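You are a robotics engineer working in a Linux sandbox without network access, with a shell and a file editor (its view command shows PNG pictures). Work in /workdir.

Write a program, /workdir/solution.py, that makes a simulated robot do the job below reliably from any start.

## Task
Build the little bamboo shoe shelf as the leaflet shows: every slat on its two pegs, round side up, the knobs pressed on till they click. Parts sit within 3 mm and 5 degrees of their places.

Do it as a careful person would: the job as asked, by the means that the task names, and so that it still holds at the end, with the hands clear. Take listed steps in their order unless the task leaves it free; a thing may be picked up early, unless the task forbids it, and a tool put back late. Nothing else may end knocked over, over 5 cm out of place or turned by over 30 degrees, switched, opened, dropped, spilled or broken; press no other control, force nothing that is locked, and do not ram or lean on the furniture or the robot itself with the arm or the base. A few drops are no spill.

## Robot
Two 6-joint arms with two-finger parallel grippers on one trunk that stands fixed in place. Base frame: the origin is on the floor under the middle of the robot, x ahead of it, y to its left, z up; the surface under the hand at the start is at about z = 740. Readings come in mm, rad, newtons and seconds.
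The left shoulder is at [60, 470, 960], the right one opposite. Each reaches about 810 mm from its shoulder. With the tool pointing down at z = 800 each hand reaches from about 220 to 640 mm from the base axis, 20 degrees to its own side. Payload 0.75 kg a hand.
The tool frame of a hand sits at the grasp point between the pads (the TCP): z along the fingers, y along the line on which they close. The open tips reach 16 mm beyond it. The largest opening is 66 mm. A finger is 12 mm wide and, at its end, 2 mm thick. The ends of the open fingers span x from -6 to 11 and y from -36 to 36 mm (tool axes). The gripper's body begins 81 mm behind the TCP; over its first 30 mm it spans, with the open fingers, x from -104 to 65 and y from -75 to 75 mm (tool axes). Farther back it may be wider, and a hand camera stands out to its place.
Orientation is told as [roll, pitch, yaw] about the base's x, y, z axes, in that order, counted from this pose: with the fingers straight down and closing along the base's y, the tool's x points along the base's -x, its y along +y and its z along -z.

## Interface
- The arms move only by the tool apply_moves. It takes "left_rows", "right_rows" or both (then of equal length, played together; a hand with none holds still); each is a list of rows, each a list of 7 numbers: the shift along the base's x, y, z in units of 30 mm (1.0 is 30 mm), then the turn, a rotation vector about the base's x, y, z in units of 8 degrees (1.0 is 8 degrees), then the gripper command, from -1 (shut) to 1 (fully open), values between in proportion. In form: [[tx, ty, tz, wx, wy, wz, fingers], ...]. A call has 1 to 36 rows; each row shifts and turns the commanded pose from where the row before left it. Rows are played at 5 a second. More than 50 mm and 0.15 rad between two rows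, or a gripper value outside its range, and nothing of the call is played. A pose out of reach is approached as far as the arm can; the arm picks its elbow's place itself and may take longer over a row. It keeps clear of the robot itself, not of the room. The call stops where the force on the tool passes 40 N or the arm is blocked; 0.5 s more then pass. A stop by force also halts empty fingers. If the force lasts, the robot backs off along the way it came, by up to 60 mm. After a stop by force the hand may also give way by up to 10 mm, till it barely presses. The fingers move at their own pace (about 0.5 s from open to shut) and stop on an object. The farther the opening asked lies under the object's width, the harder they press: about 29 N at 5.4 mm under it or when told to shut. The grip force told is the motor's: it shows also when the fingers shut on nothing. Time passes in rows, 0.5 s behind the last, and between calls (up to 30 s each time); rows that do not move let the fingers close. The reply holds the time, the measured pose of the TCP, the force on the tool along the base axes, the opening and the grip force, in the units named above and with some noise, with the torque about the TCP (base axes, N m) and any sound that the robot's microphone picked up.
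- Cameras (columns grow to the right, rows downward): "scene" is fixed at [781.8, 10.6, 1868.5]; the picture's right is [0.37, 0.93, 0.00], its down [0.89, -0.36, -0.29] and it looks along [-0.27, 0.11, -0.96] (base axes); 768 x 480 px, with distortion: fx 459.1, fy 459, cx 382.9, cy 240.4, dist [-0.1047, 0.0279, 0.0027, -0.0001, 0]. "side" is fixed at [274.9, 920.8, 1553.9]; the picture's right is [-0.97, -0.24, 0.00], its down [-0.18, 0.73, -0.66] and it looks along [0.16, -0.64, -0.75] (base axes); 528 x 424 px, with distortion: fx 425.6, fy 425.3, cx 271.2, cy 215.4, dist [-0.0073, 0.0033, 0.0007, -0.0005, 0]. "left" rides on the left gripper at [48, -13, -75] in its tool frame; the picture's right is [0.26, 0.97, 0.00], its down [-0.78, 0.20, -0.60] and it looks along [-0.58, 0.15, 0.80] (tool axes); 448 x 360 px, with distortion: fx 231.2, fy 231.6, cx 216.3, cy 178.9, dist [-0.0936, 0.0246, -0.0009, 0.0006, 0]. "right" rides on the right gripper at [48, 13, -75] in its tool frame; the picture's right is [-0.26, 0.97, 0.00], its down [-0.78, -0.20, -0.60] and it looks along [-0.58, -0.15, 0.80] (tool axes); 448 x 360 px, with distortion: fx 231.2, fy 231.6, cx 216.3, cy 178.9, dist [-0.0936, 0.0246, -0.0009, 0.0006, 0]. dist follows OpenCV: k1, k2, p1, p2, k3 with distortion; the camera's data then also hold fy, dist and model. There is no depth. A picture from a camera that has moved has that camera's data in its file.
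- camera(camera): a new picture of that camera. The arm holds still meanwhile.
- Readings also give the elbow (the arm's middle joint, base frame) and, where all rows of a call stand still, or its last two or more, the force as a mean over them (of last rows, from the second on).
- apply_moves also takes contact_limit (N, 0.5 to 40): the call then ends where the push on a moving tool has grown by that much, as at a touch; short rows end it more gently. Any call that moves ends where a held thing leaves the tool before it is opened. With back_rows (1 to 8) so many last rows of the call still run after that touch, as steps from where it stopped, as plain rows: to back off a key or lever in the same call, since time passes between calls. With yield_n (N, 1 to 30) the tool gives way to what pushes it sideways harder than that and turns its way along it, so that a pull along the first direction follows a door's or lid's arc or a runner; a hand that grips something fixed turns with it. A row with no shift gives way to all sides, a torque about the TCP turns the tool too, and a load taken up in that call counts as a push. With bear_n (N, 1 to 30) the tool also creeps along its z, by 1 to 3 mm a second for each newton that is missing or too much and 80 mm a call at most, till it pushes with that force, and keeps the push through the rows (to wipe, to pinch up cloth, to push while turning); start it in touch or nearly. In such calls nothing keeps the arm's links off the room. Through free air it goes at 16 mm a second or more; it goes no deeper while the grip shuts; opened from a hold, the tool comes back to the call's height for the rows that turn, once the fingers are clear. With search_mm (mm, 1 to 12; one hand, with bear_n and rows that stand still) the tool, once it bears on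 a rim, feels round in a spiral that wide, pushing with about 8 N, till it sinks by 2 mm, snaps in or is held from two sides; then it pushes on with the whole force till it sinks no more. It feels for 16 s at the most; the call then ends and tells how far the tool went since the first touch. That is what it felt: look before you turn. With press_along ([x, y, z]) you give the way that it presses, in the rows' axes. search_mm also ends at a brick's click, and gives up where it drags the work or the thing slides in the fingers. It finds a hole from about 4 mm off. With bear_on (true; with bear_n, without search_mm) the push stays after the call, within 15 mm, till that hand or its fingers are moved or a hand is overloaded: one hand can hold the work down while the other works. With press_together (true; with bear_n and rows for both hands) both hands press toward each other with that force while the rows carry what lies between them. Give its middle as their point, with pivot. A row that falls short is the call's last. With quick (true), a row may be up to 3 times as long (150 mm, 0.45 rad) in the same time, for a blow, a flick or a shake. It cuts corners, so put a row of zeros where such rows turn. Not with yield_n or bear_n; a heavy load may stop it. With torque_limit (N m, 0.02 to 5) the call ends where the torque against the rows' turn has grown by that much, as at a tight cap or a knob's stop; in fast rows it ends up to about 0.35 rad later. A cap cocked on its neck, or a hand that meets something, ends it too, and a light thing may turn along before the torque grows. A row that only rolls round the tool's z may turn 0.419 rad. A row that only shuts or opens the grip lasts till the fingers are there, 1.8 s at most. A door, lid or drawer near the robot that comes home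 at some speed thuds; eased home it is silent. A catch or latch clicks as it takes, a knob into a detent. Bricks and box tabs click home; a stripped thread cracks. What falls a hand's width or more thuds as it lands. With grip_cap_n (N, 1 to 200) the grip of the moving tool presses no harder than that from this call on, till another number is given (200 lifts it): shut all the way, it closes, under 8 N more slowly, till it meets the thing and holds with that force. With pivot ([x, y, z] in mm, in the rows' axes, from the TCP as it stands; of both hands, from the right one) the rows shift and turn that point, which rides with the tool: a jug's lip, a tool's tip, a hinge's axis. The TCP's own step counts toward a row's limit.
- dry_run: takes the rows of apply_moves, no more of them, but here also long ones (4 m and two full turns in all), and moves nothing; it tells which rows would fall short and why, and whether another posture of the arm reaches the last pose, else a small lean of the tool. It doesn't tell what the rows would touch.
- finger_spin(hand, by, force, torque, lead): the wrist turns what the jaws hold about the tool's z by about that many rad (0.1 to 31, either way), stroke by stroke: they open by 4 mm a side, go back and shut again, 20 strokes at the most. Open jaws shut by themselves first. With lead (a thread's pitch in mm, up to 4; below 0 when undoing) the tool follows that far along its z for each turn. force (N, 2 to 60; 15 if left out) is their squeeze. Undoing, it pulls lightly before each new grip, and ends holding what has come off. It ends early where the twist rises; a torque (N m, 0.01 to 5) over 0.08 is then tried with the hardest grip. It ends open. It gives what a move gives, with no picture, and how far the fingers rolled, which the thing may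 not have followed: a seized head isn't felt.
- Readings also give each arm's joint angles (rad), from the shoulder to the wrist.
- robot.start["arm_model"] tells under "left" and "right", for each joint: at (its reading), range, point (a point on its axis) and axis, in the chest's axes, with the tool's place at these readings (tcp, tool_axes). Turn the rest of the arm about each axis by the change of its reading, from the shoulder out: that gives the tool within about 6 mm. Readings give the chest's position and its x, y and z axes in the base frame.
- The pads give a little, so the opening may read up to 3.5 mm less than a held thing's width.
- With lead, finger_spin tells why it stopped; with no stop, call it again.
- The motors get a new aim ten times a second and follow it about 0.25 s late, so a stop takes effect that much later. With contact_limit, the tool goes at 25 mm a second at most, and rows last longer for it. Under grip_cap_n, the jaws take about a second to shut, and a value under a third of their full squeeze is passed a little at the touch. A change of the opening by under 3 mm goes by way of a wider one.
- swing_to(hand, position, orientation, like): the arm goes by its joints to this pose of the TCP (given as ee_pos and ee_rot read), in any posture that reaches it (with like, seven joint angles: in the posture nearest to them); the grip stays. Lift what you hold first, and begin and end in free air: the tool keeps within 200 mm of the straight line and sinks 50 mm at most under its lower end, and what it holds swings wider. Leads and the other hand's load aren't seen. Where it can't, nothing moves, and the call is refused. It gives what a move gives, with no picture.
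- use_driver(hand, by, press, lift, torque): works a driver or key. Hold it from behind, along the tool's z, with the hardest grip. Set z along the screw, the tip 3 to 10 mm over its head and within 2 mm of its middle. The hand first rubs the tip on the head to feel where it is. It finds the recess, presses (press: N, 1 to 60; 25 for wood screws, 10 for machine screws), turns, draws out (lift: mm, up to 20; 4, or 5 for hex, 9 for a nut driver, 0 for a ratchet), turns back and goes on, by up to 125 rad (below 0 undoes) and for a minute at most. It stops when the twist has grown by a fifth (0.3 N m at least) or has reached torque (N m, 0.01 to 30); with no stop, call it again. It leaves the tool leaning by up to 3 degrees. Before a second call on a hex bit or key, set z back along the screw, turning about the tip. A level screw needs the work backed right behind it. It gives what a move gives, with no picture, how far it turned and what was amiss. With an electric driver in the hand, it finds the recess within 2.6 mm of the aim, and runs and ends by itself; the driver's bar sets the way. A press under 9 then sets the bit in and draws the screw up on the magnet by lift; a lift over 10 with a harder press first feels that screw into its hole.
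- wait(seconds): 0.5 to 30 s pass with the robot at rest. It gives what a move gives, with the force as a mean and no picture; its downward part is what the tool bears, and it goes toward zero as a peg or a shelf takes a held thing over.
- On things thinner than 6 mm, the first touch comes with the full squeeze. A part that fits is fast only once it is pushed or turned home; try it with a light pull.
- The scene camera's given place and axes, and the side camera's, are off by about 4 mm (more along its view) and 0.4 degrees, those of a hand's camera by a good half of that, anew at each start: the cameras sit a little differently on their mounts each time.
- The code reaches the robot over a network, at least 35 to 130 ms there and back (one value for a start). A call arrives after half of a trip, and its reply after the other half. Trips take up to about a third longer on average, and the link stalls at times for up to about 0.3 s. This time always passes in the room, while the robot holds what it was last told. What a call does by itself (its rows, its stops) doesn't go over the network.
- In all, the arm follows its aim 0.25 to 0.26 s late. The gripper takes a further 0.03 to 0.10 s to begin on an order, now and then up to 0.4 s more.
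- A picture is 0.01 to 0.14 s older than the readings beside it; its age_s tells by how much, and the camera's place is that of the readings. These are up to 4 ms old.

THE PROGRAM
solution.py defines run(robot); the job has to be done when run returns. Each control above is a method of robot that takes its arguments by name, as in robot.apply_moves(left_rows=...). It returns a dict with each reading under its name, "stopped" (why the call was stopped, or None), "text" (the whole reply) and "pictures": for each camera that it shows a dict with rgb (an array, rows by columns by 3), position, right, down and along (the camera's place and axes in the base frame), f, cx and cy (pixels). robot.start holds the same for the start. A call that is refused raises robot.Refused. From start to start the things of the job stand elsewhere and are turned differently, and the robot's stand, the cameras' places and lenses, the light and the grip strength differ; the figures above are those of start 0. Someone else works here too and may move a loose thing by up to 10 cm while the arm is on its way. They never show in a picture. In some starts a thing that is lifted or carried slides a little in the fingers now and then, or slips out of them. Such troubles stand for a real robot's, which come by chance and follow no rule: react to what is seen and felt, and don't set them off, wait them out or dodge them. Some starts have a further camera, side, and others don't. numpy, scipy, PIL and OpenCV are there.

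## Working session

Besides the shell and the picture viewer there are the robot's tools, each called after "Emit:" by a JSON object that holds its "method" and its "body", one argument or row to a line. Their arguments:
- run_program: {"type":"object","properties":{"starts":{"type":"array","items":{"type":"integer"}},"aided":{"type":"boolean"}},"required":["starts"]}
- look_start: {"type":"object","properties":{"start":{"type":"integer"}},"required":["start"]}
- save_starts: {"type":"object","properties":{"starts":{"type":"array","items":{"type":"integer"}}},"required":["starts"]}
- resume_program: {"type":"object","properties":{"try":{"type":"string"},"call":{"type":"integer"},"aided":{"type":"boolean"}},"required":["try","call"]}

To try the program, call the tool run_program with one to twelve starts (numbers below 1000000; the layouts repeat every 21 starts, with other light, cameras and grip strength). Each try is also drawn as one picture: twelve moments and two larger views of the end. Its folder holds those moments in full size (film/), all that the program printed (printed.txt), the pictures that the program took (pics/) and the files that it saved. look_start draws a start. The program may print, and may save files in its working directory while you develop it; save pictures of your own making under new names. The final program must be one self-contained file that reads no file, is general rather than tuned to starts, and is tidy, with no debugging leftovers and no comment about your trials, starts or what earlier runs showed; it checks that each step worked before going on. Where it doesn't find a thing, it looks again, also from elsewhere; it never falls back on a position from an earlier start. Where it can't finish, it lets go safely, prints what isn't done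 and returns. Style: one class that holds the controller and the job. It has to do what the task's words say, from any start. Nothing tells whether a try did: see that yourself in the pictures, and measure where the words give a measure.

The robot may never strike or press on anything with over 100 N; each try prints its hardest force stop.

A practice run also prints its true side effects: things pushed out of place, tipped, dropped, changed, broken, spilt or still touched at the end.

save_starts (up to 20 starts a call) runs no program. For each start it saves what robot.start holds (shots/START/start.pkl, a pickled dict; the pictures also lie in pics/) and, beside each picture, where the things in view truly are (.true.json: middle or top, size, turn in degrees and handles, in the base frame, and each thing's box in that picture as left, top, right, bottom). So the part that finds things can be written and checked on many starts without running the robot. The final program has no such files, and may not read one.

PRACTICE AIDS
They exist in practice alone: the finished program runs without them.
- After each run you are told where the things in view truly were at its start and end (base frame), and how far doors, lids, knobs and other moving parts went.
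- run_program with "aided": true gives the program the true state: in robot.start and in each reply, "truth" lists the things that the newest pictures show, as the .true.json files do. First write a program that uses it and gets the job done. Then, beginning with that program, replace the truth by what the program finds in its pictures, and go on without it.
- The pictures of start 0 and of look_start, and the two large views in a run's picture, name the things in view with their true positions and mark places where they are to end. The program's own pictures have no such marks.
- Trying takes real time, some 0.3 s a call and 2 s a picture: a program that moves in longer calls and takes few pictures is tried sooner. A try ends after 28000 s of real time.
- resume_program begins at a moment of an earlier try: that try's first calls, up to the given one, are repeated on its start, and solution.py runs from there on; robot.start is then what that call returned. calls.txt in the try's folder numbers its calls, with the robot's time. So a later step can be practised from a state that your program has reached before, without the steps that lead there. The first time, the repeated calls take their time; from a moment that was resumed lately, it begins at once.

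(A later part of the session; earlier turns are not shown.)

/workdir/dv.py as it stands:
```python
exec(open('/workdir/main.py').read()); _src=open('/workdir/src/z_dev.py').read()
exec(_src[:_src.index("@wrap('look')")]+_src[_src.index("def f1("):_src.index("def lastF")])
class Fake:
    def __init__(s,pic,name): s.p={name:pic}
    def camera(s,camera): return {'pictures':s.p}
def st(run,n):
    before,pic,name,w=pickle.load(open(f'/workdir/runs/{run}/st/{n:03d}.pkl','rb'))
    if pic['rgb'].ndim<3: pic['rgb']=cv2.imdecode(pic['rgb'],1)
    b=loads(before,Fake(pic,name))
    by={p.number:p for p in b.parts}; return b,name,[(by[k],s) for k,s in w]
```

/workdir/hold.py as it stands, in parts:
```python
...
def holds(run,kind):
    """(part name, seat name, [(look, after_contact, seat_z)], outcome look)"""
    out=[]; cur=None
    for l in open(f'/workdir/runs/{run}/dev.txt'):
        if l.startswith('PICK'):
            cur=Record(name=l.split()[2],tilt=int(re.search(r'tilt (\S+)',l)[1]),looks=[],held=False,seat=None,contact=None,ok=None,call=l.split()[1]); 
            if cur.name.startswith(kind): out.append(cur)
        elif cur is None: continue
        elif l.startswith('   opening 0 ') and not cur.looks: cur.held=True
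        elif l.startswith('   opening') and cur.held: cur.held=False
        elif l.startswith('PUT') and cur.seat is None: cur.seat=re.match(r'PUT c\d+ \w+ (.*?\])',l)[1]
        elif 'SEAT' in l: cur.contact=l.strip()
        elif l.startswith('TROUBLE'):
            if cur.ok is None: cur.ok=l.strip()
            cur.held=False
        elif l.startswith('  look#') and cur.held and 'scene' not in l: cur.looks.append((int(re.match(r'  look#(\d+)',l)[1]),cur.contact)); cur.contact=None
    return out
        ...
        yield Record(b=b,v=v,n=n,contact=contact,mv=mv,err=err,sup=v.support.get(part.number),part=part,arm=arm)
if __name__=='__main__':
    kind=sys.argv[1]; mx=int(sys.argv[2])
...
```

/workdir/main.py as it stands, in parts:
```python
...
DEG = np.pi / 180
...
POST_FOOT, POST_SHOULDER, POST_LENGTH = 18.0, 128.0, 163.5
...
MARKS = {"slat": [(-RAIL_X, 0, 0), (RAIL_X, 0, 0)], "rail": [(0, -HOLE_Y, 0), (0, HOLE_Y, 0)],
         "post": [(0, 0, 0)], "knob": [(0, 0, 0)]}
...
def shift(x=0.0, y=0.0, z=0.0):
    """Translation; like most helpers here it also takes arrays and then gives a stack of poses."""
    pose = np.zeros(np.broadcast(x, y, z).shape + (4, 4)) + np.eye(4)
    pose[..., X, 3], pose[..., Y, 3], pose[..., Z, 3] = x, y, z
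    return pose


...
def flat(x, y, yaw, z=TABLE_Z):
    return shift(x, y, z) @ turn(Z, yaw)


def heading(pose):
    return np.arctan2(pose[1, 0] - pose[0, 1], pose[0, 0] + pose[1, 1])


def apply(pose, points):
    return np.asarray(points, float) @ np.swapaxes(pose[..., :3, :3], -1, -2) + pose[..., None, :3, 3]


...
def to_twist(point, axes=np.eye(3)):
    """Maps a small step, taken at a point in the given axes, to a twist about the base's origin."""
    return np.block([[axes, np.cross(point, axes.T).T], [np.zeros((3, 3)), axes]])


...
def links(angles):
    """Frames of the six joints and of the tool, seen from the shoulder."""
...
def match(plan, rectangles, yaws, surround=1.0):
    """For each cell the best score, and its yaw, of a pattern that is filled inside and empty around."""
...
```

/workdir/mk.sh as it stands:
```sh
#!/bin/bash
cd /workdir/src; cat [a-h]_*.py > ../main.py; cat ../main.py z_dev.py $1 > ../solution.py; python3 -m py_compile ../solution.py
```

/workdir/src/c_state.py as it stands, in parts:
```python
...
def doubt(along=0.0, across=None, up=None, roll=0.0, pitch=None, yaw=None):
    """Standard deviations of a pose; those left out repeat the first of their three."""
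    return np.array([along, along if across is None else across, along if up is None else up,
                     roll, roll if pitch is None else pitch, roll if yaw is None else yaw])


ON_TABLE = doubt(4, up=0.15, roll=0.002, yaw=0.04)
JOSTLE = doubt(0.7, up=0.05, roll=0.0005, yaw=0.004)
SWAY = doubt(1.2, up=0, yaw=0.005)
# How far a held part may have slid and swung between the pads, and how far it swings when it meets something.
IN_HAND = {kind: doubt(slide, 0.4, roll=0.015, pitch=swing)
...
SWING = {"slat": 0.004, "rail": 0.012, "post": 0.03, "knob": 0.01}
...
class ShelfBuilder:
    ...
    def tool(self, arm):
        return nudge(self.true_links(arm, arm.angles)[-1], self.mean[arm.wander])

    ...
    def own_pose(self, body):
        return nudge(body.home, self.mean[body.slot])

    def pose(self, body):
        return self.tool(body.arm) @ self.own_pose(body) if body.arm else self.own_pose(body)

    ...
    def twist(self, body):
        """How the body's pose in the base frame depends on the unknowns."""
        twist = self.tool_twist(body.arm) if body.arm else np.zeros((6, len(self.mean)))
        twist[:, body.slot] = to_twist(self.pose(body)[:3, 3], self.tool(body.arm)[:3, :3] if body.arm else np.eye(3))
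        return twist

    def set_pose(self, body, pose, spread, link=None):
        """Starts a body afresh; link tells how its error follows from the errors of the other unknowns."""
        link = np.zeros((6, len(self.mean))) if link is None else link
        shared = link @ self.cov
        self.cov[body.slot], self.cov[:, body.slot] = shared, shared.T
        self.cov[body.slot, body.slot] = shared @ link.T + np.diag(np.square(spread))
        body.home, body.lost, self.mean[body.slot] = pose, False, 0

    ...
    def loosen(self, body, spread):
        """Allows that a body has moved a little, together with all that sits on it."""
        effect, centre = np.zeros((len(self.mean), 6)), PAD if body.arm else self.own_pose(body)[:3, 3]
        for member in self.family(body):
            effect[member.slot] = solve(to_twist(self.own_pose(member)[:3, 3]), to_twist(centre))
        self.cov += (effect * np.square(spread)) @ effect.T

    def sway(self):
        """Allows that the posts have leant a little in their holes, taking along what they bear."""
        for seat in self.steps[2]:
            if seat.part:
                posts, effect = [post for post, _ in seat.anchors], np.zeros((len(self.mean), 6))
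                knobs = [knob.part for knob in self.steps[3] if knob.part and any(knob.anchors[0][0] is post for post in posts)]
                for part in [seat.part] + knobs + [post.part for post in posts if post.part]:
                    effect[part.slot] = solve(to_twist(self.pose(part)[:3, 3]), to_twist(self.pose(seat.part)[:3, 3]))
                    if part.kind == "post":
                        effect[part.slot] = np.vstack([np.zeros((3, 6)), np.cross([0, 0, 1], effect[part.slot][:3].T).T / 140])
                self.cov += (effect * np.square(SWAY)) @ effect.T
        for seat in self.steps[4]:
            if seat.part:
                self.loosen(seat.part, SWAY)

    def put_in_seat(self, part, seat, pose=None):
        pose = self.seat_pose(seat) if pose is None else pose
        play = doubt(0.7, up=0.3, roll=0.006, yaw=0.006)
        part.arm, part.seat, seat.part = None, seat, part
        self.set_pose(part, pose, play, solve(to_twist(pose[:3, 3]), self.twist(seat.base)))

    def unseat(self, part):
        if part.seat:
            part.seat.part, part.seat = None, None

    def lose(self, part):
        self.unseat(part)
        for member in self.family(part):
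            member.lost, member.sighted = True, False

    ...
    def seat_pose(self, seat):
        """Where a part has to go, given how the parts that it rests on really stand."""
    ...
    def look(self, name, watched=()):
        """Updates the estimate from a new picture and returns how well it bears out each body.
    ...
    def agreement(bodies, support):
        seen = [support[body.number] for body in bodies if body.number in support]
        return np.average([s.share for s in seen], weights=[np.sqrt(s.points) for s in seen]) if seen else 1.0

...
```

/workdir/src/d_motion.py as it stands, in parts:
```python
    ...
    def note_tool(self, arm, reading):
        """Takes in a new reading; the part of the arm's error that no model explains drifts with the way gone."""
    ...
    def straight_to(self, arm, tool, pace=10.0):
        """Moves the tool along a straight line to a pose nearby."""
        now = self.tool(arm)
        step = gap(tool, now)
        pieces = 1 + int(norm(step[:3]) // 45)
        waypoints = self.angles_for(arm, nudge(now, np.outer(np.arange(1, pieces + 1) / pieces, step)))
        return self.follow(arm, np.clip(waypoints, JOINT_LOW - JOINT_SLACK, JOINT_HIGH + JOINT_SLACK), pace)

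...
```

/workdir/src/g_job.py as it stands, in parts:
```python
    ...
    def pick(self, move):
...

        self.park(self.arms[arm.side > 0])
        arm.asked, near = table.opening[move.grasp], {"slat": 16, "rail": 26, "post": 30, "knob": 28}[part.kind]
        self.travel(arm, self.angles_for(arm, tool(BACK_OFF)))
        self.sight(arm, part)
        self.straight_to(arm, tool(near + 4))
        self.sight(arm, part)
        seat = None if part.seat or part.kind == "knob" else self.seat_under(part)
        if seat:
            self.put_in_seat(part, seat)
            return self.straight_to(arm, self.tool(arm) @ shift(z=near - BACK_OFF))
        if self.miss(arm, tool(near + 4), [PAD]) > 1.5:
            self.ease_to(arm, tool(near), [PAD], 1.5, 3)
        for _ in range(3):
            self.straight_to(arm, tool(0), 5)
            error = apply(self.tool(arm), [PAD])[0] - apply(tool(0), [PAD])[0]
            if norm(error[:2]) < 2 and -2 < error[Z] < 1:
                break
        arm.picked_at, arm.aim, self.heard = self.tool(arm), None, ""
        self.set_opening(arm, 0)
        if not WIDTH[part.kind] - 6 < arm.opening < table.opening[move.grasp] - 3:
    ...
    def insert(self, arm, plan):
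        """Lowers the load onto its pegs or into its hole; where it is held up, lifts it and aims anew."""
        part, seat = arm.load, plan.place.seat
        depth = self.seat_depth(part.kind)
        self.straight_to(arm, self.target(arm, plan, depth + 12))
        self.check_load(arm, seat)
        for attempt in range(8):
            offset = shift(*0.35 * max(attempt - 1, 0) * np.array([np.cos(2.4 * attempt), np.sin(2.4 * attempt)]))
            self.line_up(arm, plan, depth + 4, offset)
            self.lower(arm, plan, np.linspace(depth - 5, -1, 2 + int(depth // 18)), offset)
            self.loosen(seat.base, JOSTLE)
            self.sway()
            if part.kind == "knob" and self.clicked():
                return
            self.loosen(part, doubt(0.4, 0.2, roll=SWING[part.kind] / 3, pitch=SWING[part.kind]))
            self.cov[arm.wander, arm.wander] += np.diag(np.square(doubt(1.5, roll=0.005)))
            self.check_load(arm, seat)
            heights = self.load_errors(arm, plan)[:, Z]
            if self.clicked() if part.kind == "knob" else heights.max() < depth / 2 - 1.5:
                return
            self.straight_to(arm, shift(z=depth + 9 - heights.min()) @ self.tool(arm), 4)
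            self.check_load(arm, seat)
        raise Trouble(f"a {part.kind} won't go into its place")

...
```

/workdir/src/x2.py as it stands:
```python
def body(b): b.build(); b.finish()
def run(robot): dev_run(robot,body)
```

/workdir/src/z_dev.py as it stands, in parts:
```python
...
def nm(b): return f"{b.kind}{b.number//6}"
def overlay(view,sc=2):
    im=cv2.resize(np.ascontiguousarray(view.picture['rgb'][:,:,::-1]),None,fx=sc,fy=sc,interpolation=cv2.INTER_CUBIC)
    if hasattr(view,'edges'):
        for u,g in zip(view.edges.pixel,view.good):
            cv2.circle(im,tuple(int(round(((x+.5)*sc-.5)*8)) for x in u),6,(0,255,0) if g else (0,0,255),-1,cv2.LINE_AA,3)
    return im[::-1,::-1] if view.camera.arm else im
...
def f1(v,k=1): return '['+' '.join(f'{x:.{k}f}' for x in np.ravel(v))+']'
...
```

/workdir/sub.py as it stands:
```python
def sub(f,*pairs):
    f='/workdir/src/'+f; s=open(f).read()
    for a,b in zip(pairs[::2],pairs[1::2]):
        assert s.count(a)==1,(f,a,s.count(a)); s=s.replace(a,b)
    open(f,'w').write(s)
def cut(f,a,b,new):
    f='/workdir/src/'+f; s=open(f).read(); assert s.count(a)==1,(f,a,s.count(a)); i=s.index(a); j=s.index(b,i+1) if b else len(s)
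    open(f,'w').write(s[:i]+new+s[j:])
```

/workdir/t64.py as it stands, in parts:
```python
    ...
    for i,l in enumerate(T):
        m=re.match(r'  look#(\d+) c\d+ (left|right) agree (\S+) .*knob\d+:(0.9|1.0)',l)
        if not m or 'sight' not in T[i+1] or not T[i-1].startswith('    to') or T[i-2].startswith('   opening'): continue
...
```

```bash
cd /workdir && export OMP_NUM_THREADS=1 && cat > t69.py <<'EOF'
exec(open('/workdir/dv.py').read())
run=sys.argv[1]
for n in map(int,sys.argv[2:]):
    b,name,w=st(run,n); F=inv(b.pose(b.frame))
    print(n,name,' '.join(f'{p.kind[0]}{f1((F@b.pose(p))[:3,3]-p.seat.place[:3,3])}'+(f'y{(heading(F@b.pose(p))/DEG+90)%180-90:.1f}' if p.kind=='rail' else '') for p in b.parts if p.seat and p.kind in('rail','knob')), 'frame',f1(b.pose(b.frame)[:3,3]))
EOF
python3 t69.py 018_start44 $(seq 120 3 156) 157 158 159 160 162 164 167 170 176 180 184 188 192 196 200 204 208 212 216 220 224; cat ov.py
```

```text
120 right r[1.5 1.2 -0.1]y-0.0 r[0.5 0.2 -0.2]y0.2 frame [423.6 29.6 740.2]
123 right r[1.6 0.9 0.2]y0.0 r[0.5 0.4 -0.4]y0.2 k[0.6 -0.3 0.0] frame [423.6 29.5 740.2]
126 right r[1.6 0.9 0.3]y0.0 r[-0.2 -0.5 -0.3]y0.1 k[0.6 -0.3 0.0] frame [423.8 29.8 740.2]
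129 left r[1.6 0.3 0.0]y0.0 r[0.3 -0.4 -0.4]y0.0 k[0.6 -0.3 0.0] k[0.4 -2.0 0.0] frame [423.8 29.5 740.3]
132 left r[1.6 0.3 0.0]y0.0 r[0.2 -0.4 -0.4]y0.0 k[0.6 -0.3 0.0] k[0.5 -2.0 0.0] frame [423.7 30.3 740.3]
135 right r[3.6 0.6 0.1]y0.7 r[-0.3 -0.1 -0.2]y0.1 k[4.0 -0.1 -0.0] k[0.4 -2.0 0.0] k[-0.0 -0.7 0.0] frame [424.1 30.0 740.3]
138 right r[3.2 0.7 0.1]y0.7 r[0.3 1.1 -0.2]y0.3 k[3.7 -0.0 -0.0] k[0.2 -0.4 -0.2] k[-0.0 -0.7 0.0] frame [424.5 30.8 740.3]
141 right r[2.9 0.7 0.1]y0.8 r[0.0 -0.7 -0.5]y0.4 k[3.6 -0.0 -0.0] k[0.2 -1.8 -0.4] k[-0.5 -0.9 -0.0] frame [424.3 29.6 740.2]
144 right r[2.3 0.7 0.2]y0.8 r[-0.8 -0.8 -0.5]y0.4 k[3.0 -0.0 -0.0] k[-0.6 -1.8 -0.4] k[-1.5 -1.0 -0.1] frame [424.2 29.4 740.2]
147 scene r[2.0 -0.2 0.2]y1.0 r[-1.4 -1.0 -0.5]y0.3 k[3.1 -0.9 0.0] k[-1.6 -2.0 -0.4] k[-1.8 -1.2 -0.3] frame [423.9 29.4 740.2]
150 right r[1.0 -0.0 0.4]y0.4 r[0.9 -0.2 -0.6]y0.4 k[0.0 -0.9 -0.0] k[1.2 -0.8 -0.4] k[-0.6 -0.8 -0.1] frame [423.4 29.3 740.2]
153 left r[1.0 -0.1 0.4]y0.4 r[0.9 -0.2 -0.6]y0.4 k[0.0 -0.9 -0.0] k[1.2 -0.8 -0.4] k[-0.2 -0.7 -0.0] k[-0.6 -0.8 -0.2] frame [423.4 29.3 740.2]
156 left r[0.5 -2.9 0.4]y-0.0 r[1.2 0.1 -0.5]y0.4 k[-1.4 -3.7 -0.0] k[1.3 -0.5 -0.4] k[-0.1 0.1 0.3] k[0.0 -0.4 -0.2] frame [424.2 30.1 740.2]
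157 left r[0.6 -3.0 0.5]y-0.1 r[1.0 0.0 -0.5]y0.3 k[-1.5 -3.8 0.0] k[0.9 -0.5 -0.4] k[-0.0 0.1 0.4] k[-0.0 -0.5 -0.1] frame [424.2 30.2 740.2]
158 left r[3.3 -3.0 0.5]y-0.2 r[3.0 -0.1 -0.5]y0.0 k[0.9 -3.8 0.0] k[2.3 -0.7 -0.4] k[3.2 0.2 0.4] k[2.7 -0.5 -0.1] frame [424.6 30.5 740.2]
159 left r[3.6 -2.9 0.5]y-0.2 r[3.2 -0.2 -0.5]y0.0 k[1.1 -3.8 0.0] k[2.3 -0.7 -0.4] k[3.6 0.3 0.4] k[3.0 -0.6 -0.1] frame [424.4 30.5 740.2]
160 left r[1.3 -3.0 0.6]y-0.1 r[2.1 0.3 -0.5]y0.3 k[-0.8 -3.9 0.0] k[2.0 -0.2 -0.4] k[0.8 0.1 0.2] k[1.4 -0.1 -0.1] frame [423.4 30.2 740.2]
162 left r[2.9 -3.4 0.6]y0.1 r[3.4 -0.2 -0.5]y0.3 k[1.2 -4.3 0.0] k[3.2 -0.7 -0.4] k[2.1 -0.3 0.2] k[2.6 -0.6 -0.1] frame [423.8 30.3 740.2]
164 left r[1.0 -3.7 0.7]y0.2 r[2.6 0.3 -0.5]y0.3 k[-0.5 -4.6 0.0] k[2.4 -0.2 -0.4] k[-0.2 -0.6 0.1] k[1.8 -0.2 -0.1] frame [423.0 30.1 740.2]
167 left r[-0.1 -4.0 0.9]y0.3 r[1.6 0.4 -0.5]y0.7 k[-1.3 -4.9 0.0] k[2.6 -0.1 -0.4] k[-1.3 -1.0 -0.1] k[-0.3 -0.1 0.0] frame [422.8 29.8 740.2]
170 left r[1.8 -4.2 1.0]y-0.0 r[2.6 0.7 -0.4]y0.7 k[-0.1 -5.2 0.0] k[3.5 0.2 -0.4] k[1.4 -1.4 -0.2] k[0.6 0.2 0.1] frame [423.0 30.2 740.2]
176 left r[1.5 -3.0 1.1]y-0.1 r[3.9 -0.2 -0.4]y0.4 k[-0.7 -3.9 0.0] k[4.1 -0.7 -0.4] k[1.5 -0.6 -0.3] k[2.6 -0.7 0.2] frame [422.5 29.2 740.2]
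180 left r[-1.1 -3.3 1.1]y-0.2 r[-0.7 0.8 -0.3]y0.1 k[-3.5 -4.2 0.1] k[-1.3 0.3 -0.4] k[-1.0 -1.0 -0.2] k[-1.2 0.3 0.2] frame [422.1 29.3 740.2]
184 scene r[-0.9 -3.1 1.1]y0.0 r[0.4 -0.0 -0.3]y0.3 k[-2.8 -4.0 0.1] k[0.4 -0.5 -0.4] k[-1.3 -0.8 -0.2] k[-0.8 -0.5 0.2] frame [422.7 29.0 740.3]
188 left r[0.2 -2.1 1.2]y-0.1 r[1.2 0.2 -0.3]y0.3 k[-1.8 -3.1 0.1] k[1.1 -0.3 -0.4] k[-0.0 0.0 -0.1] k[0.2 -0.3 0.2] frame [423.9 29.4 740.4]
192 left r[-2.0 -3.7 1.3]y-0.3 r[0.4 0.5 -0.2]y0.6 k[-4.6 -4.7 0.1] k[1.1 -0.0 -0.3] k[-1.5 -1.7 -0.1] k[-1.5 -0.0 0.2] frame [423.9 28.8 740.4]
196 left r[-1.9 -4.6 1.3]y-0.6 r[0.1 0.0 -0.2]y0.7 k[-5.1 -5.6 0.1] k[1.1 -0.5 -0.3] k[-0.8 -2.6 -0.1] k[-2.1 -0.5 0.3] frame [424.1 28.8 740.4]
200 left r[-3.8 -4.9 1.3]y-0.4 r[-0.4 0.3 -0.1]y0.6 k[-6.6 -5.9 0.1] k[0.2 -0.2 -0.3] k[-3.0 -2.9 -0.1] k[-2.2 -0.1 0.3] frame [423.7 28.5 740.4]
204 left r[-1.9 -3.8 1.4]y-0.3 r[0.4 -0.6 -0.0]y0.5 k[-4.4 -4.8 0.1] k[0.9 -1.1 -0.3] k[-1.6 -1.9 -0.1] k[-1.2 -1.1 0.3] frame [424.3 28.5 740.4]
208 left r[-1.9 -3.4 1.4]y-0.4 r[-0.3 -1.0 -0.0]y0.3 k[-4.7 -4.4 0.1] k[-0.2 -1.4 -0.3] k[-1.1 -1.5 -0.0] k[-1.4 -1.4 0.3] frame [424.6 28.9 740.4]
212 scene r[-2.6 -5.7 1.4]y-0.8 r[-0.5 -2.1 0.0]y0.2 k[-6.4 -6.7 0.1] k[-0.7 -2.6 -0.3] k[-0.9 -3.8 -0.0] k[-1.3 -2.5 0.3] frame [424.0 29.2 740.4]
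216 left r[1.1 -1.8 1.5]y-0.7 r[1.8 -0.7 0.0]y0.1 k[-2.1 -3.0 0.1] k[1.4 -1.2 -0.7] k[2.5 -0.0 -0.0] k[1.3 -1.0 0.3] frame [423.8 29.2 740.4]
220 left r[3.9 -0.7 1.4]y-0.3 r[3.1 -1.3 0.1]y0.5 k[1.5 -1.9 0.1] k[3.9 -1.8 -0.8] k[4.4 1.1 -0.0] k[1.5 -1.6 0.3] frame [423.1 29.3 740.4]
224 right r[4.1 -1.7 1.3]y-0.0 r[3.5 -1.9 0.1]y0.7 k[2.5 -3.0 0.1] k[4.6 -2.4 -0.8] k[3.9 0.1 -0.0] k[1.5 -2.2 0.4] frame [423.2 30.0 740.3]
exec(open('/workdir/dv.py').read())
run,cols,sc=sys.argv[1],int(sys.argv[2]),float(sys.argv[3]); ims=[]
for n in sys.argv[4:]:
    r=run
    if ':' in n: r,n=n.split(':')
    raw=n.endswith('r'); k=int(n.rstrip('r')); b,name,w=st(r,k); v=b.look(name,w)
    if raw: v=Record(picture=v.picture,camera=v.camera)
    elif b.visible_bodies(v): m=b.mean; b.fit(v,b.visible_bodies(v),m)
    im=np.ascontiguousarray(overlay(v)); im=cv2.resize(im,(int(896*sc),int(720*sc)) if cols>1 else None,fx=sc,fy=sc,interpolation=cv2.INTER_AREA); cv2.putText(im,r[-7:]+':'+n,(4,16),0,.6,(0,255,255),2); ims.append(im)
while len(ims)%cols: ims.append(ims[0]*0)
cv2.imwrite('/workdir/v/a.png',np.vstack([np.hstack(ims[i:i+cols]) for i in range(0,len(ims),cols)]))
```

```bash
cd /workdir && export OMP_NUM_THREADS=1 && python3 ov.py 018_start44 3 0.62 154 156 157 158 159 190
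```

```text
(no output)
```

View /workdir/v/a.png

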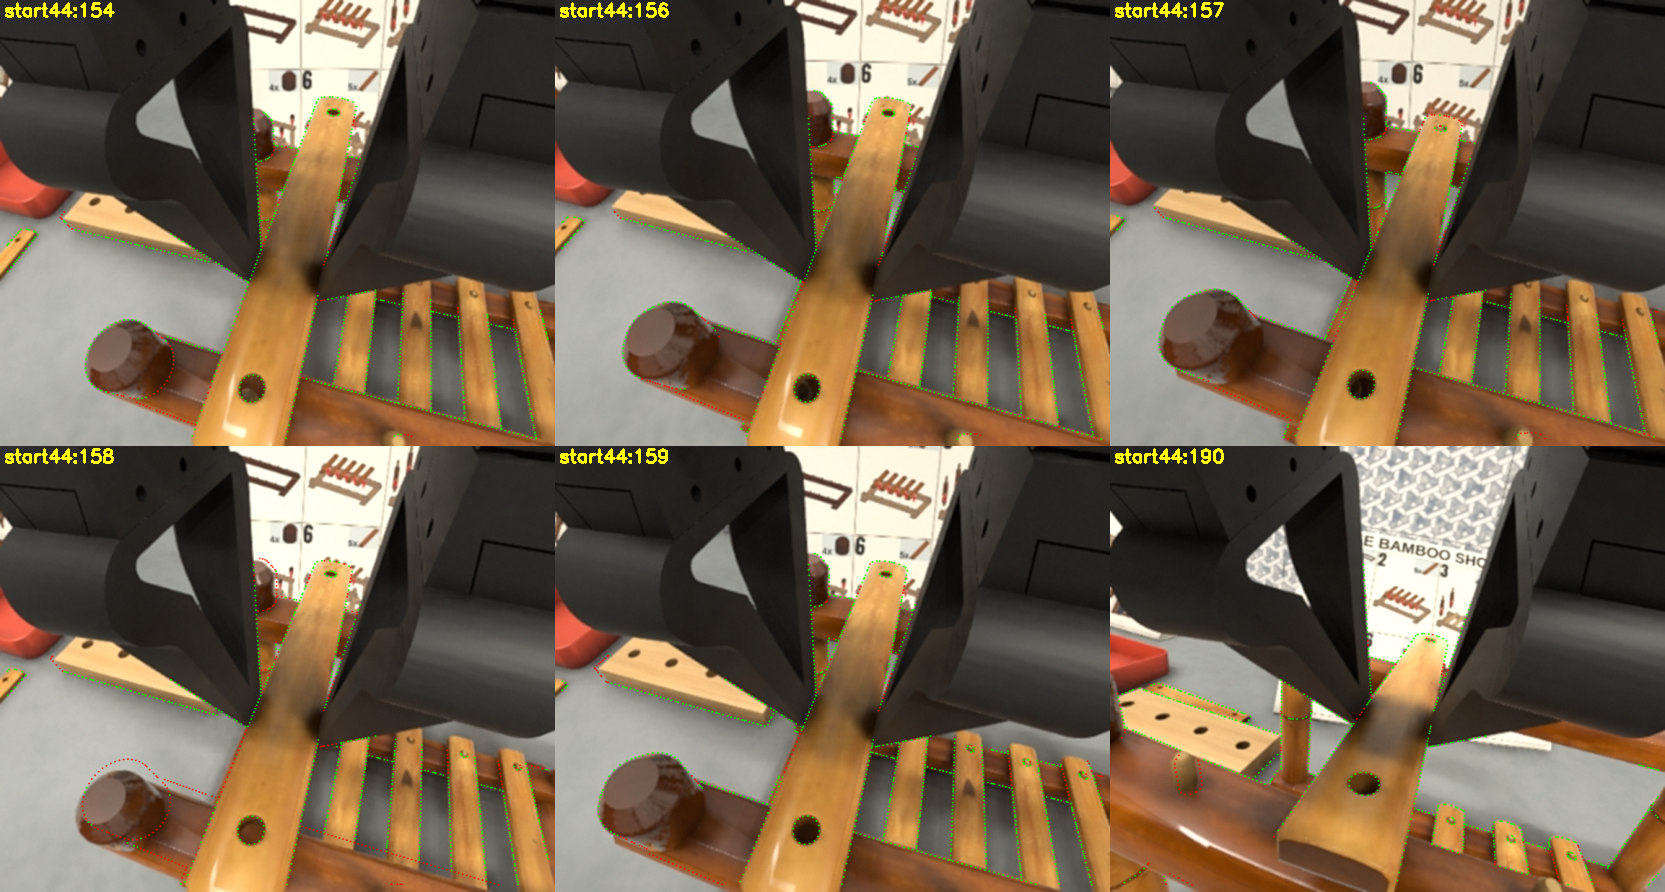

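```bash
cd /workdir && export OMP_NUM_THREADS=1 && cat > e.py <<'EOF'
from sub import *
cut('c_state.py','    def sway(self):','    def put_in_seat','''    def tie(self, seat, other, point, play):
        """Takes in that a point of another part is, but for some play, where the seat's part expects it."""
        own = apply(inv(seat.place) @ (other.seat.place if other.seat else shift()), [point])[0]
        places = apply(self.pose(seat.part), [own])[0], apply(self.pose(other), [point])[0]
        rows = solve(to_twist(places[0]), self.twist(seat.part) - self.twist(other))[:2]
        gain = solve(rows @ self.cov @ rows.T + play ** 2 * np.eye(2), rows @ self.cov).T
        self.mean, self.cov = self.mean + gain @ (places[1] - places[0])[:2], self.cov - gain @ (rows @ self.cov)

    def sway(self, touched):
        """Allows that the posts under a seat have leant in their holes, taking along all that they bear."""
        seats = [seat for step in self.steps[1:] for seat in step
                 if seat.part and touched.anchors and seat.place[X, 3] * touched.place[X, 3] >= 0]
        for seat in seats:
            self.loosen(seat.part, SWAY[seat.kind])
        for seat in seats:
            for support, point in seat.anchors:
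                if support.part:
                    self.tie(seat, support.part, point, PLAY[seat.kind])
            if not seat.anchors:
                self.tie(seat, self.frame, seat.place[:3, 3] + [0, 0, POST_LENGTH], PLAY[seat.kind])

''')
sub('c_state.py','SWAY = doubt(1.2, up=0, yaw=0.005)\n','''# How far seated parts may move at a touch, and the play that they have on what bears them.
SWAY = {"post": doubt(roll=0.016, yaw=0), "rail": doubt(4, up=0.05, yaw=0.03), "knob": doubt(4, up=0),
        "slat": doubt(4, up=0, yaw=0.06)}
PLAY = {"post": 5.0, "rail": 0.6, "knob": 0.3, "slat": 0.4}
''')
sub('g_job.py','            self.sway()\n','            self.sway(seat)\n',
'''            self.straight_to(arm, shift(z=depth + 9 - heights.min()) @ self.tool(arm), 4)
''','''            self.straight_to(arm, shift(z=depth + 9 - heights.min()) @ self.tool(arm), 4)
            self.sway(seat)
''','''        if seat:
            self.put_in_seat(part, seat)
        else:
            self.set_pose(part, flat(''','''        if seat:
            self.put_in_seat(part, seat)
            self.sway(seat)
        else:
            self.set_pose(part, flat(''')
EOF
python3 e.py && ./mk.sh x2.py && cat > full.py <<'EOF'
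"""Replay of a recorded run's looks with the current code, from look n0 on: the state carries over; picks and releases are taken from the record."""
exec(open('/workdir/dv.py').read())
import re
def events(run):
    ev={}; cur=[]
    for l in open(f'/workdir/runs/{run}/dev.txt'):
        m=re.match(r'  look#(\d+)',l)
        if m: ev[int(m[1])]=cur; cur=[]
        else: cur.append(l.strip())
    return ev
def replay(run,n0,n1):
    ev=events(run); b=None; seat=None; lifted=False
    for n in range(n0,n1+1):
        if n not in ev: return
        s,name,w=st(run,n); contact=None
        if b is None: b=s
        else:
            b.robot=s.robot; by={p.number:p for p in b.parts}; seats={x.name:x for x in b.seats}
            for l in ev[n]:
                if l.startswith('PUT'): seat=next((x for x in b.seats if x.kind in l.split()[2] and x.name[0]+f1(x.name[1:],0) in l),None)
            contact=[l for l in ev[n] if l.startswith('SEAT')]
            if contact and seat: b.loosen(seat.base,JOSTLE); b.sway(seat)
            elif lifted and seat and any(a.load for a in s.arms): b.sway(seat)
            lifted=bool(contact)
            for q in s.parts:
                p=by[q.number]
                if q.arm and not p.arm:
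                    a=b.arms[q.arm.side<0]; b.unseat(p); p.arm=a; a.load=p; b.set_pose(p,s.own_pose(q),doubt()); b.loosen(p,doubt(0.8,0.5,roll=.015,pitch=.025))
                elif p.arm and not q.arm:
                    p.arm.load=None; p.arm=None
                    if q.seat: b.put_in_seat(p,seats[q.seat.name]); b.sway(seats[q.seat.name])
                    else: b.set_pose(p,s.pose(q),ON_TABLE)
                elif not p.arm and (q.lost!=p.lost or bool(q.seat)!=bool(p.seat)):
                    if q.lost: b.lose(p)
                    elif q.seat: b.put_in_seat(p,seats[q.seat.name])
                    else: b.unseat(p); b.set_pose(p,s.pose(q),ON_TABLE)
            for a,sa in zip(b.arms,s.arms):
                b.note_tool(a,sa.shoulder@links(sa.angles)[-1]); a.opening=sa.opening
                for f,g in zip(a.fingers,sa.fingers): f.home=g.home
                if a.load:
                    k=a.load.kind
                    if contact: b.loosen(a.load,doubt(0.4, 0.2, roll=SWING[k]/3, pitch=SWING[k])); b.cov[a.wander,a.wander]+=np.diag(np.square(doubt(1.5, roll=0.005)))
                    b.loosen(a.load, doubt(0.3, 0.15, roll=0.003, pitch=0.006))
        by={p.number:p for p in b.parts}
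        v=b.look(name,[(by[p.number],sp) for p,sp in w])
        yield Record(b=b,v=v,n=n,contact=contact,seat=seat,name=name,s=s)
if __name__=='__main__':
    for r in replay(sys.argv[1],int(sys.argv[2]),int(sys.argv[3])):
        b=r.b; F=inv(b.pose(b.frame)); arm=b.cameras[r.name].arm; err=''
        if arm and arm.load and r.seat:
            P=b.pose(arm.load); S=b.seat_pose(r.seat); M=MARKS[arm.load.kind]; err=arm.load.kind+f1(min((apply(P,M)-apply(S,M[::d]) for d in (1,-1)),key=norm))
        print(r.n,r.name[0],'C' if r.contact else ' ',f'{b.agreement([x for x in b.parts if not x.arm],r.v.support):.2f}',' '.join(f'{f1((F@b.pose(p))[:2,3]-p.seat.place[:2,3])}'+f'{(heading(F@b.pose(p))/DEG+90)%180-90:.1f}'+(f'/{r.v.support[p.number].share:.2f}' if p.number in r.v.support else '') for p in b.parts if p.seat and p.kind=='rail'),err,flush=True)
EOF
time python3 full.py 018_start44 100 200
```

```text
100 l   0.91  
101 l   0.91  
102 l   0.86  
103 l   0.94  rail[4.1 -0.8 58.4 1.9 -0.7 60.7]
104 l   0.93  rail[-0.2 -0.5 49.0 0.3 -0.5 46.9]
105 l   0.93  rail[0.2 0.1 38.8 -0.8 0.1 39.0]
106 l C 0.95  rail[-0.5 0.7 -1.9 -0.2 0.7 0.8]
107 l   0.90 [0.1 0.4]0.2/0.96 
108 l   0.91 [0.1 0.5]0.2 
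109 l   0.93 [0.1 0.5]0.2 
110 l   0.86 [0.1 0.5]0.2 rail[-206.8 -0.5 -84.2 -225.9 -0.8 -86.8]
111 l   0.93 [0.2 0.5]0.2/1.00 rail[-0.3 -4.0 56.4 1.7 -4.1 58.7]
112 l   0.92 [0.2 0.5]0.2/1.00 rail[0.3 -1.5 50.4 -0.4 -1.5 49.5]
113 l   0.94 [0.2 0.5]0.2 rail[-0.6 -0.1 40.3 0.2 -0.1 39.7]
114 l C 0.90 [0.2 0.5]0.2 rail[2.8 0.2 3.0 0.4 0.2 0.3]
115 l   0.96 [1.8 1.0]0.1/0.94 [0.2 0.5]0.2/1.00 
116 s   0.94 [1.6 1.1]0.0/0.89 [0.4 0.4]0.2/0.92 
117 r   0.92 [1.6 1.1]0.0 [0.4 0.4]0.2 
118 r   0.90 [1.6 1.1]0.0 [0.4 0.4]0.2 
119 r   0.95 [1.5 1.1]0.0 [0.4 0.4]0.2 knob[60.6 -206.1 -107.2]
120 r   0.97 [1.6 1.0]0.0/0.99 [0.4 0.5]0.2/1.00 knob[1.7 0.5 42.7]
121 r   0.97 [1.6 0.9]-0.0/0.99 [0.4 0.5]0.2/1.00 knob[0.6 1.0 30.7]
122 r   0.97 [1.6 0.9]0.0/0.99 [0.4 0.5]0.2 knob[-0.1 -1.5 18.3]
123 r C 0.90 [1.0 0.3]-0.1 [0.4 0.5]0.2 
124 r   0.90 [0.9 0.3]-0.1 [0.4 0.5]0.2 
125 r   0.87 [0.9 0.3]-0.1 [0.3 0.5]0.2 knob[185.5 -65.4 -127.8]
126 r   0.90 [2.2 0.2]-0.0/0.96 [0.3 0.4]0.2/0.92 knob[2.7 1.0 44.8]
127 r   0.91 [2.0 0.1]0.1/0.92 [0.3 0.4]0.2/0.96 knob[1.6 -1.7 27.6]
128 r   0.93 [1.9 0.1]0.2/1.00 [0.3 0.4]0.2/0.85 knob[0.3 -0.4 20.4]
129 l C 0.91 [1.9 0.1]0.2 [0.1 -0.1]0.1 
130 l   0.97 [1.8 0.1]0.2 [0.1 -0.1]0.1 
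131 l   0.99 [1.9 0.1]0.2 [0.1 -0.1]0.1 knob[-236.5 348.5 -123.3]
132 l   0.88 [2.3 0.4]-0.1/0.68 [-0.6 -0.5]-0.1/0.97 knob[0.8 -3.7 25.8]
133 l   0.86 [2.4 0.3]-0.1/0.72 [-0.8 -0.3]-0.0/0.97 knob[1.9 -1.3 30.8]
134 l   0.90 [2.5 0.4]-0.1/0.82 [-0.8 -0.2]0.0/1.00 knob[0.5 -0.1 19.6]
135 r C 0.83 [2.5 0.4]-0.1/0.81 [-0.2 0.7]0.3/1.00 
136 r   0.82 [2.5 0.3]-0.1/0.96 [-0.0 1.3]0.2/0.83 
137 r   0.85 [2.5 0.4]-0.1 [0.0 1.6]0.3/1.00 knob[-4.4 -636.2 -128.6]
138 r   0.90 [2.2 0.5]0.1/0.67 [-0.2 -1.3]0.4/1.00 knob[3.6 -2.9 30.4]
139 r   0.88 [2.2 0.4]0.1/0.65 [-0.3 -1.5]0.4/0.94 knob[-2.2 1.6 23.7]
140 r   0.90 [2.3 0.4]0.2/0.66 [-0.4 -1.5]0.5/0.92 knob[0.3 0.8 20.2]
141 r C 0.86 [2.9 0.2]0.5/0.51 [-0.4 -1.5]0.4/0.86 knob[-1.2 1.7 14.9]
142 r   0.91 [2.2 0.9]0.4/0.82 [-0.5 -1.5]0.5/1.00 knob[-0.1 1.5 25.4]
143 r   0.87 [2.5 0.9]0.5/0.57 [-0.5 -1.5]0.5/0.97 knob[-0.2 0.5 18.7]
144 r C 0.86 [2.7 0.7]0.6/0.56 [-0.5 -1.5]0.5/0.89 knob[2.2 1.8 14.8]
145 r   0.89 [2.2 0.9]0.4/0.67 [-0.5 -1.5]0.5/0.91 knob[1.8 0.8 19.4]
146 r   0.83 [2.4 0.8]0.4/0.40 [-0.5 -1.5]0.5/0.87 knob[0.9 -1.7 15.8]
147 s   0.94 [0.8 0.4]-0.1/0.94 [0.1 -1.1]0.4/1.00 
148 r   0.82 [0.8 0.0]-0.0/0.60 [0.4 -0.8]0.2/0.92 knob[-3.1 -1.2 23.0]
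149 r   0.84 [0.8 -0.0]0.0/0.70 [0.6 -0.6]0.2/0.86 knob[2.3 1.0 25.5]
150 r   0.79 [0.8 -0.1]0.0/0.55 [0.6 -0.6]0.2/0.94 knob[-0.4 -0.1 22.6]
151 l C 1.00 [0.8 -0.4]0.0 [0.6 -0.6]0.2 
152 l   0.96 [0.8 -0.4]0.0 [0.6 -0.6]0.2 
153 l   0.99 [0.8 -0.4]0.0 [0.6 -0.6]0.2 slat[13.5 151.9 -130.0 11.8 132.8 -130.3]
154 l   0.87 [0.3 -2.3]-0.1/0.76 [0.7 -0.5]0.2/0.77 slat[1.3 -1.3 24.8 1.3 -2.5 24.5]
155 l   0.88 [0.5 -2.6]-0.2/0.82 [0.7 -0.4]0.2/0.80 slat[0.8 -0.6 25.7 0.8 0.2 25.3]
156 l   0.90 [0.5 -2.8]-0.2/0.76 [0.7 -0.4]0.2/0.94 slat[0.1 -0.1 14.7 0.1 0.3 14.6]
157 l C 0.89 [3.8 0.9]0.3/0.74 [2.6 -0.7]-0.3/0.83 slat[-0.2 -4.6 12.3 -0.5 0.1 1.0]
158 l   0.86 [0.9 -0.3]0.3/0.81 [0.6 -0.4]0.3/0.93 slat[3.8 -3.4 30.8 3.3 0.4 19.1]
159 l   0.87 [1.1 -0.3]0.4/0.79 [0.6 -0.3]0.3/0.87 slat[4.2 -2.5 13.9 4.2 0.1 13.6]
160 l   0.88 [1.1 -0.7]0.4/0.81 [0.6 -0.3]0.4/0.93 slat[1.4 -1.9 13.9 1.4 1.0 14.1]
161 l C 0.89 [3.3 -1.0]0.3/0.84 [2.7 -0.8]-0.1/1.00 slat[1.5 -1.9 11.0 1.2 -0.1 2.1]
162 l   0.85 [0.9 -0.9]0.4/0.89 [0.3 0.1]0.4/1.00 slat[5.0 -2.5 29.6 4.6 -1.7 18.7]
163 l   0.89 [0.9 -1.1]0.4/0.85 [0.3 -0.1]0.4/1.00 slat[3.2 -2.4 12.2 3.2 0.0 12.2]
164 l   0.90 [0.8 -1.2]0.4/0.88 [0.2 -0.1]0.3/1.00 slat[1.5 -2.4 13.2 1.6 0.5 12.1]
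165 l C 0.90 [2.0 -1.1]0.2/0.88 [1.4 -0.4]-0.3/1.00 slat[2.3 -3.2 11.6 2.3 0.2 11.2]
166 l   0.89 [0.5 -1.4]0.4/0.86 [0.6 -0.1]0.5/1.00 slat[3.8 -3.1 24.8 3.9 -0.7 24.7]
167 l   0.89 [0.3 -1.5]0.3/0.84 [0.8 -0.2]0.4/1.00 slat[1.1 -1.9 14.2 1.1 1.1 13.3]
168 l C 0.90 [2.6 -1.4]0.0/0.78 [2.7 0.1]-0.6/0.95 slat[0.9 -2.8 11.1 0.6 -0.3 1.5]
169 l   0.90 [0.4 -1.2]0.4/0.90 [-0.1 0.1]0.0/0.92 slat[4.6 -3.1 32.3 4.3 -1.9 22.5]
170 l   0.89 [0.2 -1.2]0.3/0.77 [-0.4 0.1]-0.1/0.80 slat[0.8 -3.9 15.9 0.8 -0.0 15.0]
171 l   0.89 [-0.1 -1.4]0.2/0.85 [-0.8 0.0]-0.3/0.80 slat[-1.0 -3.3 16.3 -1.0 0.1 16.0]
172 l C 0.89 [2.2 0.9]-0.3/0.70 [0.5 0.4]-0.8/0.89 slat[-0.4 -4.2 11.9 -0.7 0.0 1.5]
173 l   0.91 [0.8 -0.7]0.2/0.92 [0.8 -0.2]0.0 slat[1.4 -2.4 32.6 1.0 0.3 21.4]
174 l   0.89 [0.7 -0.8]0.1/0.77 [0.7 -0.1]0.0 slat[1.7 -3.7 17.2 1.7 -0.3 15.8]
175 l C 0.90 [2.7 -1.3]-0.2/0.91 [2.9 -0.7]-0.5/0.88 slat[2.0 -3.6 10.9 1.7 -0.4 1.0]
176 l   0.84 [-0.1 -1.1]-0.1/0.73 [0.6 -0.1]0.3/1.00 slat[5.9 -3.6 31.4 5.5 -1.3 20.5]
177 l   0.89 [-0.3 -1.1]-0.1/0.79 [0.7 0.0]0.3/1.00 slat[2.5 -0.4 15.2 2.5 1.3 14.6]
178 l   0.85 [-0.4 -1.3]-0.1/0.74 [0.6 0.0]0.3/1.00 slat[1.2 1.6 12.7 1.2 3.1 12.6]
179 l C 0.82 [0.3 0.3]-0.2/0.58 [0.9 0.5]0.3/1.00 slat[0.4 -0.3 2.7 0.1 1.9 10.8]
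180 l   0.89 [0.5 -0.3]-0.0/0.88 [1.2 0.3]0.4/0.98 slat[0.7 0.1 24.1 0.5 1.1 32.2]
181 l   0.90 [0.4 -0.3]-0.0/0.71 [1.1 0.3]0.4 slat[-2.0 -4.8 15.6 -2.0 -1.5 14.0]
182 l C 0.87 [1.5 1.3]-0.2/0.64 [1.6 -0.7]0.1/1.00 slat[-0.8 -6.8 11.5 -0.7 -0.9 8.2]
183 l   0.90 [1.0 -0.7]0.2/0.81 [1.2 0.1]0.3/0.92 slat[1.5 -4.6 25.4 1.5 -1.3 21.9]
184 s   0.92 [1.1 -0.4]0.1/1.00 [1.6 0.2]0.2/1.00 
185 l   0.91 [0.9 -0.1]-0.1/0.81 [1.5 0.0]0.2/0.93 slat[-2.5 -0.8 28.5 -2.5 3.0 29.2]
186 l   0.90 [0.8 -0.1]-0.2/0.85 [1.5 -0.1]0.2/0.75 slat[0.2 -1.8 25.9 0.2 -0.5 25.9]
187 l   0.89 [0.8 0.1]-0.2/0.67 [1.5 -0.1]0.2/0.85 slat[-0.5 -1.6 15.0 -0.5 0.5 14.3]
188 l C 0.86 [2.0 0.9]-0.6/0.56 [2.0 0.1]0.2/0.93 slat[0.0 -3.0 12.9 -0.2 -0.6 4.7]
189 l   0.92 [1.1 0.5]-0.4/0.88 [1.7 -0.2]0.3/0.88 slat[0.7 -1.9 28.0 0.4 0.3 19.4]
190 l   0.88 [1.1 0.6]-0.4/0.67 [1.8 -0.2]0.2/0.93 slat[-0.4 -3.3 16.6 -0.4 0.6 15.1]
191 l C 0.90 [1.3 1.2]-0.3/0.62 [1.9 0.1]0.3/0.93 slat[-0.3 -3.2 12.4 -0.4 0.6 5.4]
192 l   0.85 [1.0 0.9]-0.2/0.27 [1.6 -0.3]0.3/0.97 slat[0.4 -3.2 29.0 0.3 0.1 20.9]
193 l   0.91 [0.1 1.6]-0.4/0.64 [1.6 -0.3]0.3/0.95 slat[-1.7 -4.4 14.0 -1.6 1.3 12.9]
194 l C 0.85 [1.2 -0.4]-0.7/0.38 [1.4 -0.6]0.4/1.00 slat[-0.1 -2.9 11.8 -0.1 0.1 9.2]
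195 l   0.94 [0.7 0.5]-0.2/0.74 [1.4 -0.3]0.3/0.99 slat[1.1 -3.3 24.8 1.1 -0.3 20.6]
196 l   0.89 [0.9 0.6]-0.3/0.65 [1.7 -0.4]0.3/0.98 slat[-0.8 -4.2 17.3 -0.7 0.5 15.6]
197 l C 0.89 [0.7 1.6]-0.2/0.61 [1.5 -0.2]0.4/1.00 slat[-1.0 -5.3 11.6 -1.0 1.3 9.9]
198 l   0.91 [0.3 0.5]-0.1/0.67 [1.1 -0.5]0.3/0.99 slat[-0.1 -3.9 23.1 -0.1 1.1 19.9]
199 l   0.89 [0.5 0.9]-0.2/0.63 [1.5 -0.5]0.3/1.00 slat[-2.5 -5.5 14.3 -2.5 0.8 12.0]
200 l C 0.89 [0.3 1.9]-0.3/0.66 [0.0 0.2]0.1/0.98 slat[0.4 -6.3 11.4 0.2 -0.8 2.6]
real	1m41.985s
user	1m41.108s
sys	0m0.968s
```

```bash
cd /workdir && export OMP_NUM_THREADS=1 && cat > t70.py <<'EOF'
_s=open('/workdir/full.py').read(); exec(_s[:_s.index("if __name__")])
ims=[]; want=list(map(int,sys.argv[3:]))
for r in replay(sys.argv[1],int(sys.argv[2]),max(want)):
    if r.n in want:
        im=overlay(r.v,3)[700:,:1100]; ims.append(cv2.resize(np.ascontiguousarray(im),None,fx=1.3,fy=1.3))
        b=r.b; F=inv(b.pose(b.frame)); print(r.n,[(nm(p),f1((F@b.pose(p))[:3,3]-p.seat.place[:3,3]),f'{r.v.support[p.number].share:.2f}/{r.v.support[p.number].points}') for p in b.parts if p.seat and p.number in r.v.support])
cv2.imwrite('v/a.png',np.vstack(ims))
EOF
python3 t70.py 018_start44 147 154 156 158
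```

```text
154 [('rail29', '[0.2 -2.4 0.4]', '0.77/96'), ('rail30', '[0.8 -0.2 -0.5]', '0.86/14'), ('slat31', '[-0.4 -0.5 0.4]', '1.00/57'), ('slat35', '[0.2 -0.4 0.3]', '0.92/48'), ('slat37', '[-0.8 -0.3 0.3]', '0.94/66'), ('slat38', '[-0.5 -0.1 0.3]', '1.00/62'), ('knob43', '[-0.5 -0.4 0.3]', '0.58/66'), ('knob44', '[-0.7 -0.7 -0.2]', '0.81/21')]
156 [('post27', '[0.2 -0.6 0.2]', '1.00/10'), ('rail29', '[0.3 -2.8 0.5]', '0.76/99'), ('rail30', '[0.8 -0.1 -0.5]', '0.94/18'), ('slat31', '[-0.4 -0.5 0.4]', '1.00/54'), ('slat35', '[0.2 -0.4 0.3]', '0.90/41'), ('slat37', '[-0.8 -0.3 0.3]', '0.95/63'), ('slat38', '[-0.5 -0.1 0.3]', '1.00/58'), ('knob43', '[-0.3 -0.2 0.5]', '0.70/50'), ('knob44', '[-0.6 -0.6 -0.1]', '0.72/25')]
158 [('rail29', '[0.7 -0.2 0.7]', '0.80/74'), ('rail30', '[0.6 -0.3 -0.4]', '0.87/15'), ('slat31', '[-0.4 -0.5 0.4]', '1.00/63'), ('slat35', '[0.1 -0.4 0.3]', '0.85/75'), ('slat37', '[-0.8 -0.3 0.3]', '0.91/76'), ('slat38', '[-0.5 -0.1 0.3]', '1.00/70'), ('knob43', '[-0.5 -0.3 0.5]', '0.59/61'), ('knob44', '[-0.7 -0.0 -0.0]', '0.68/22')]
```

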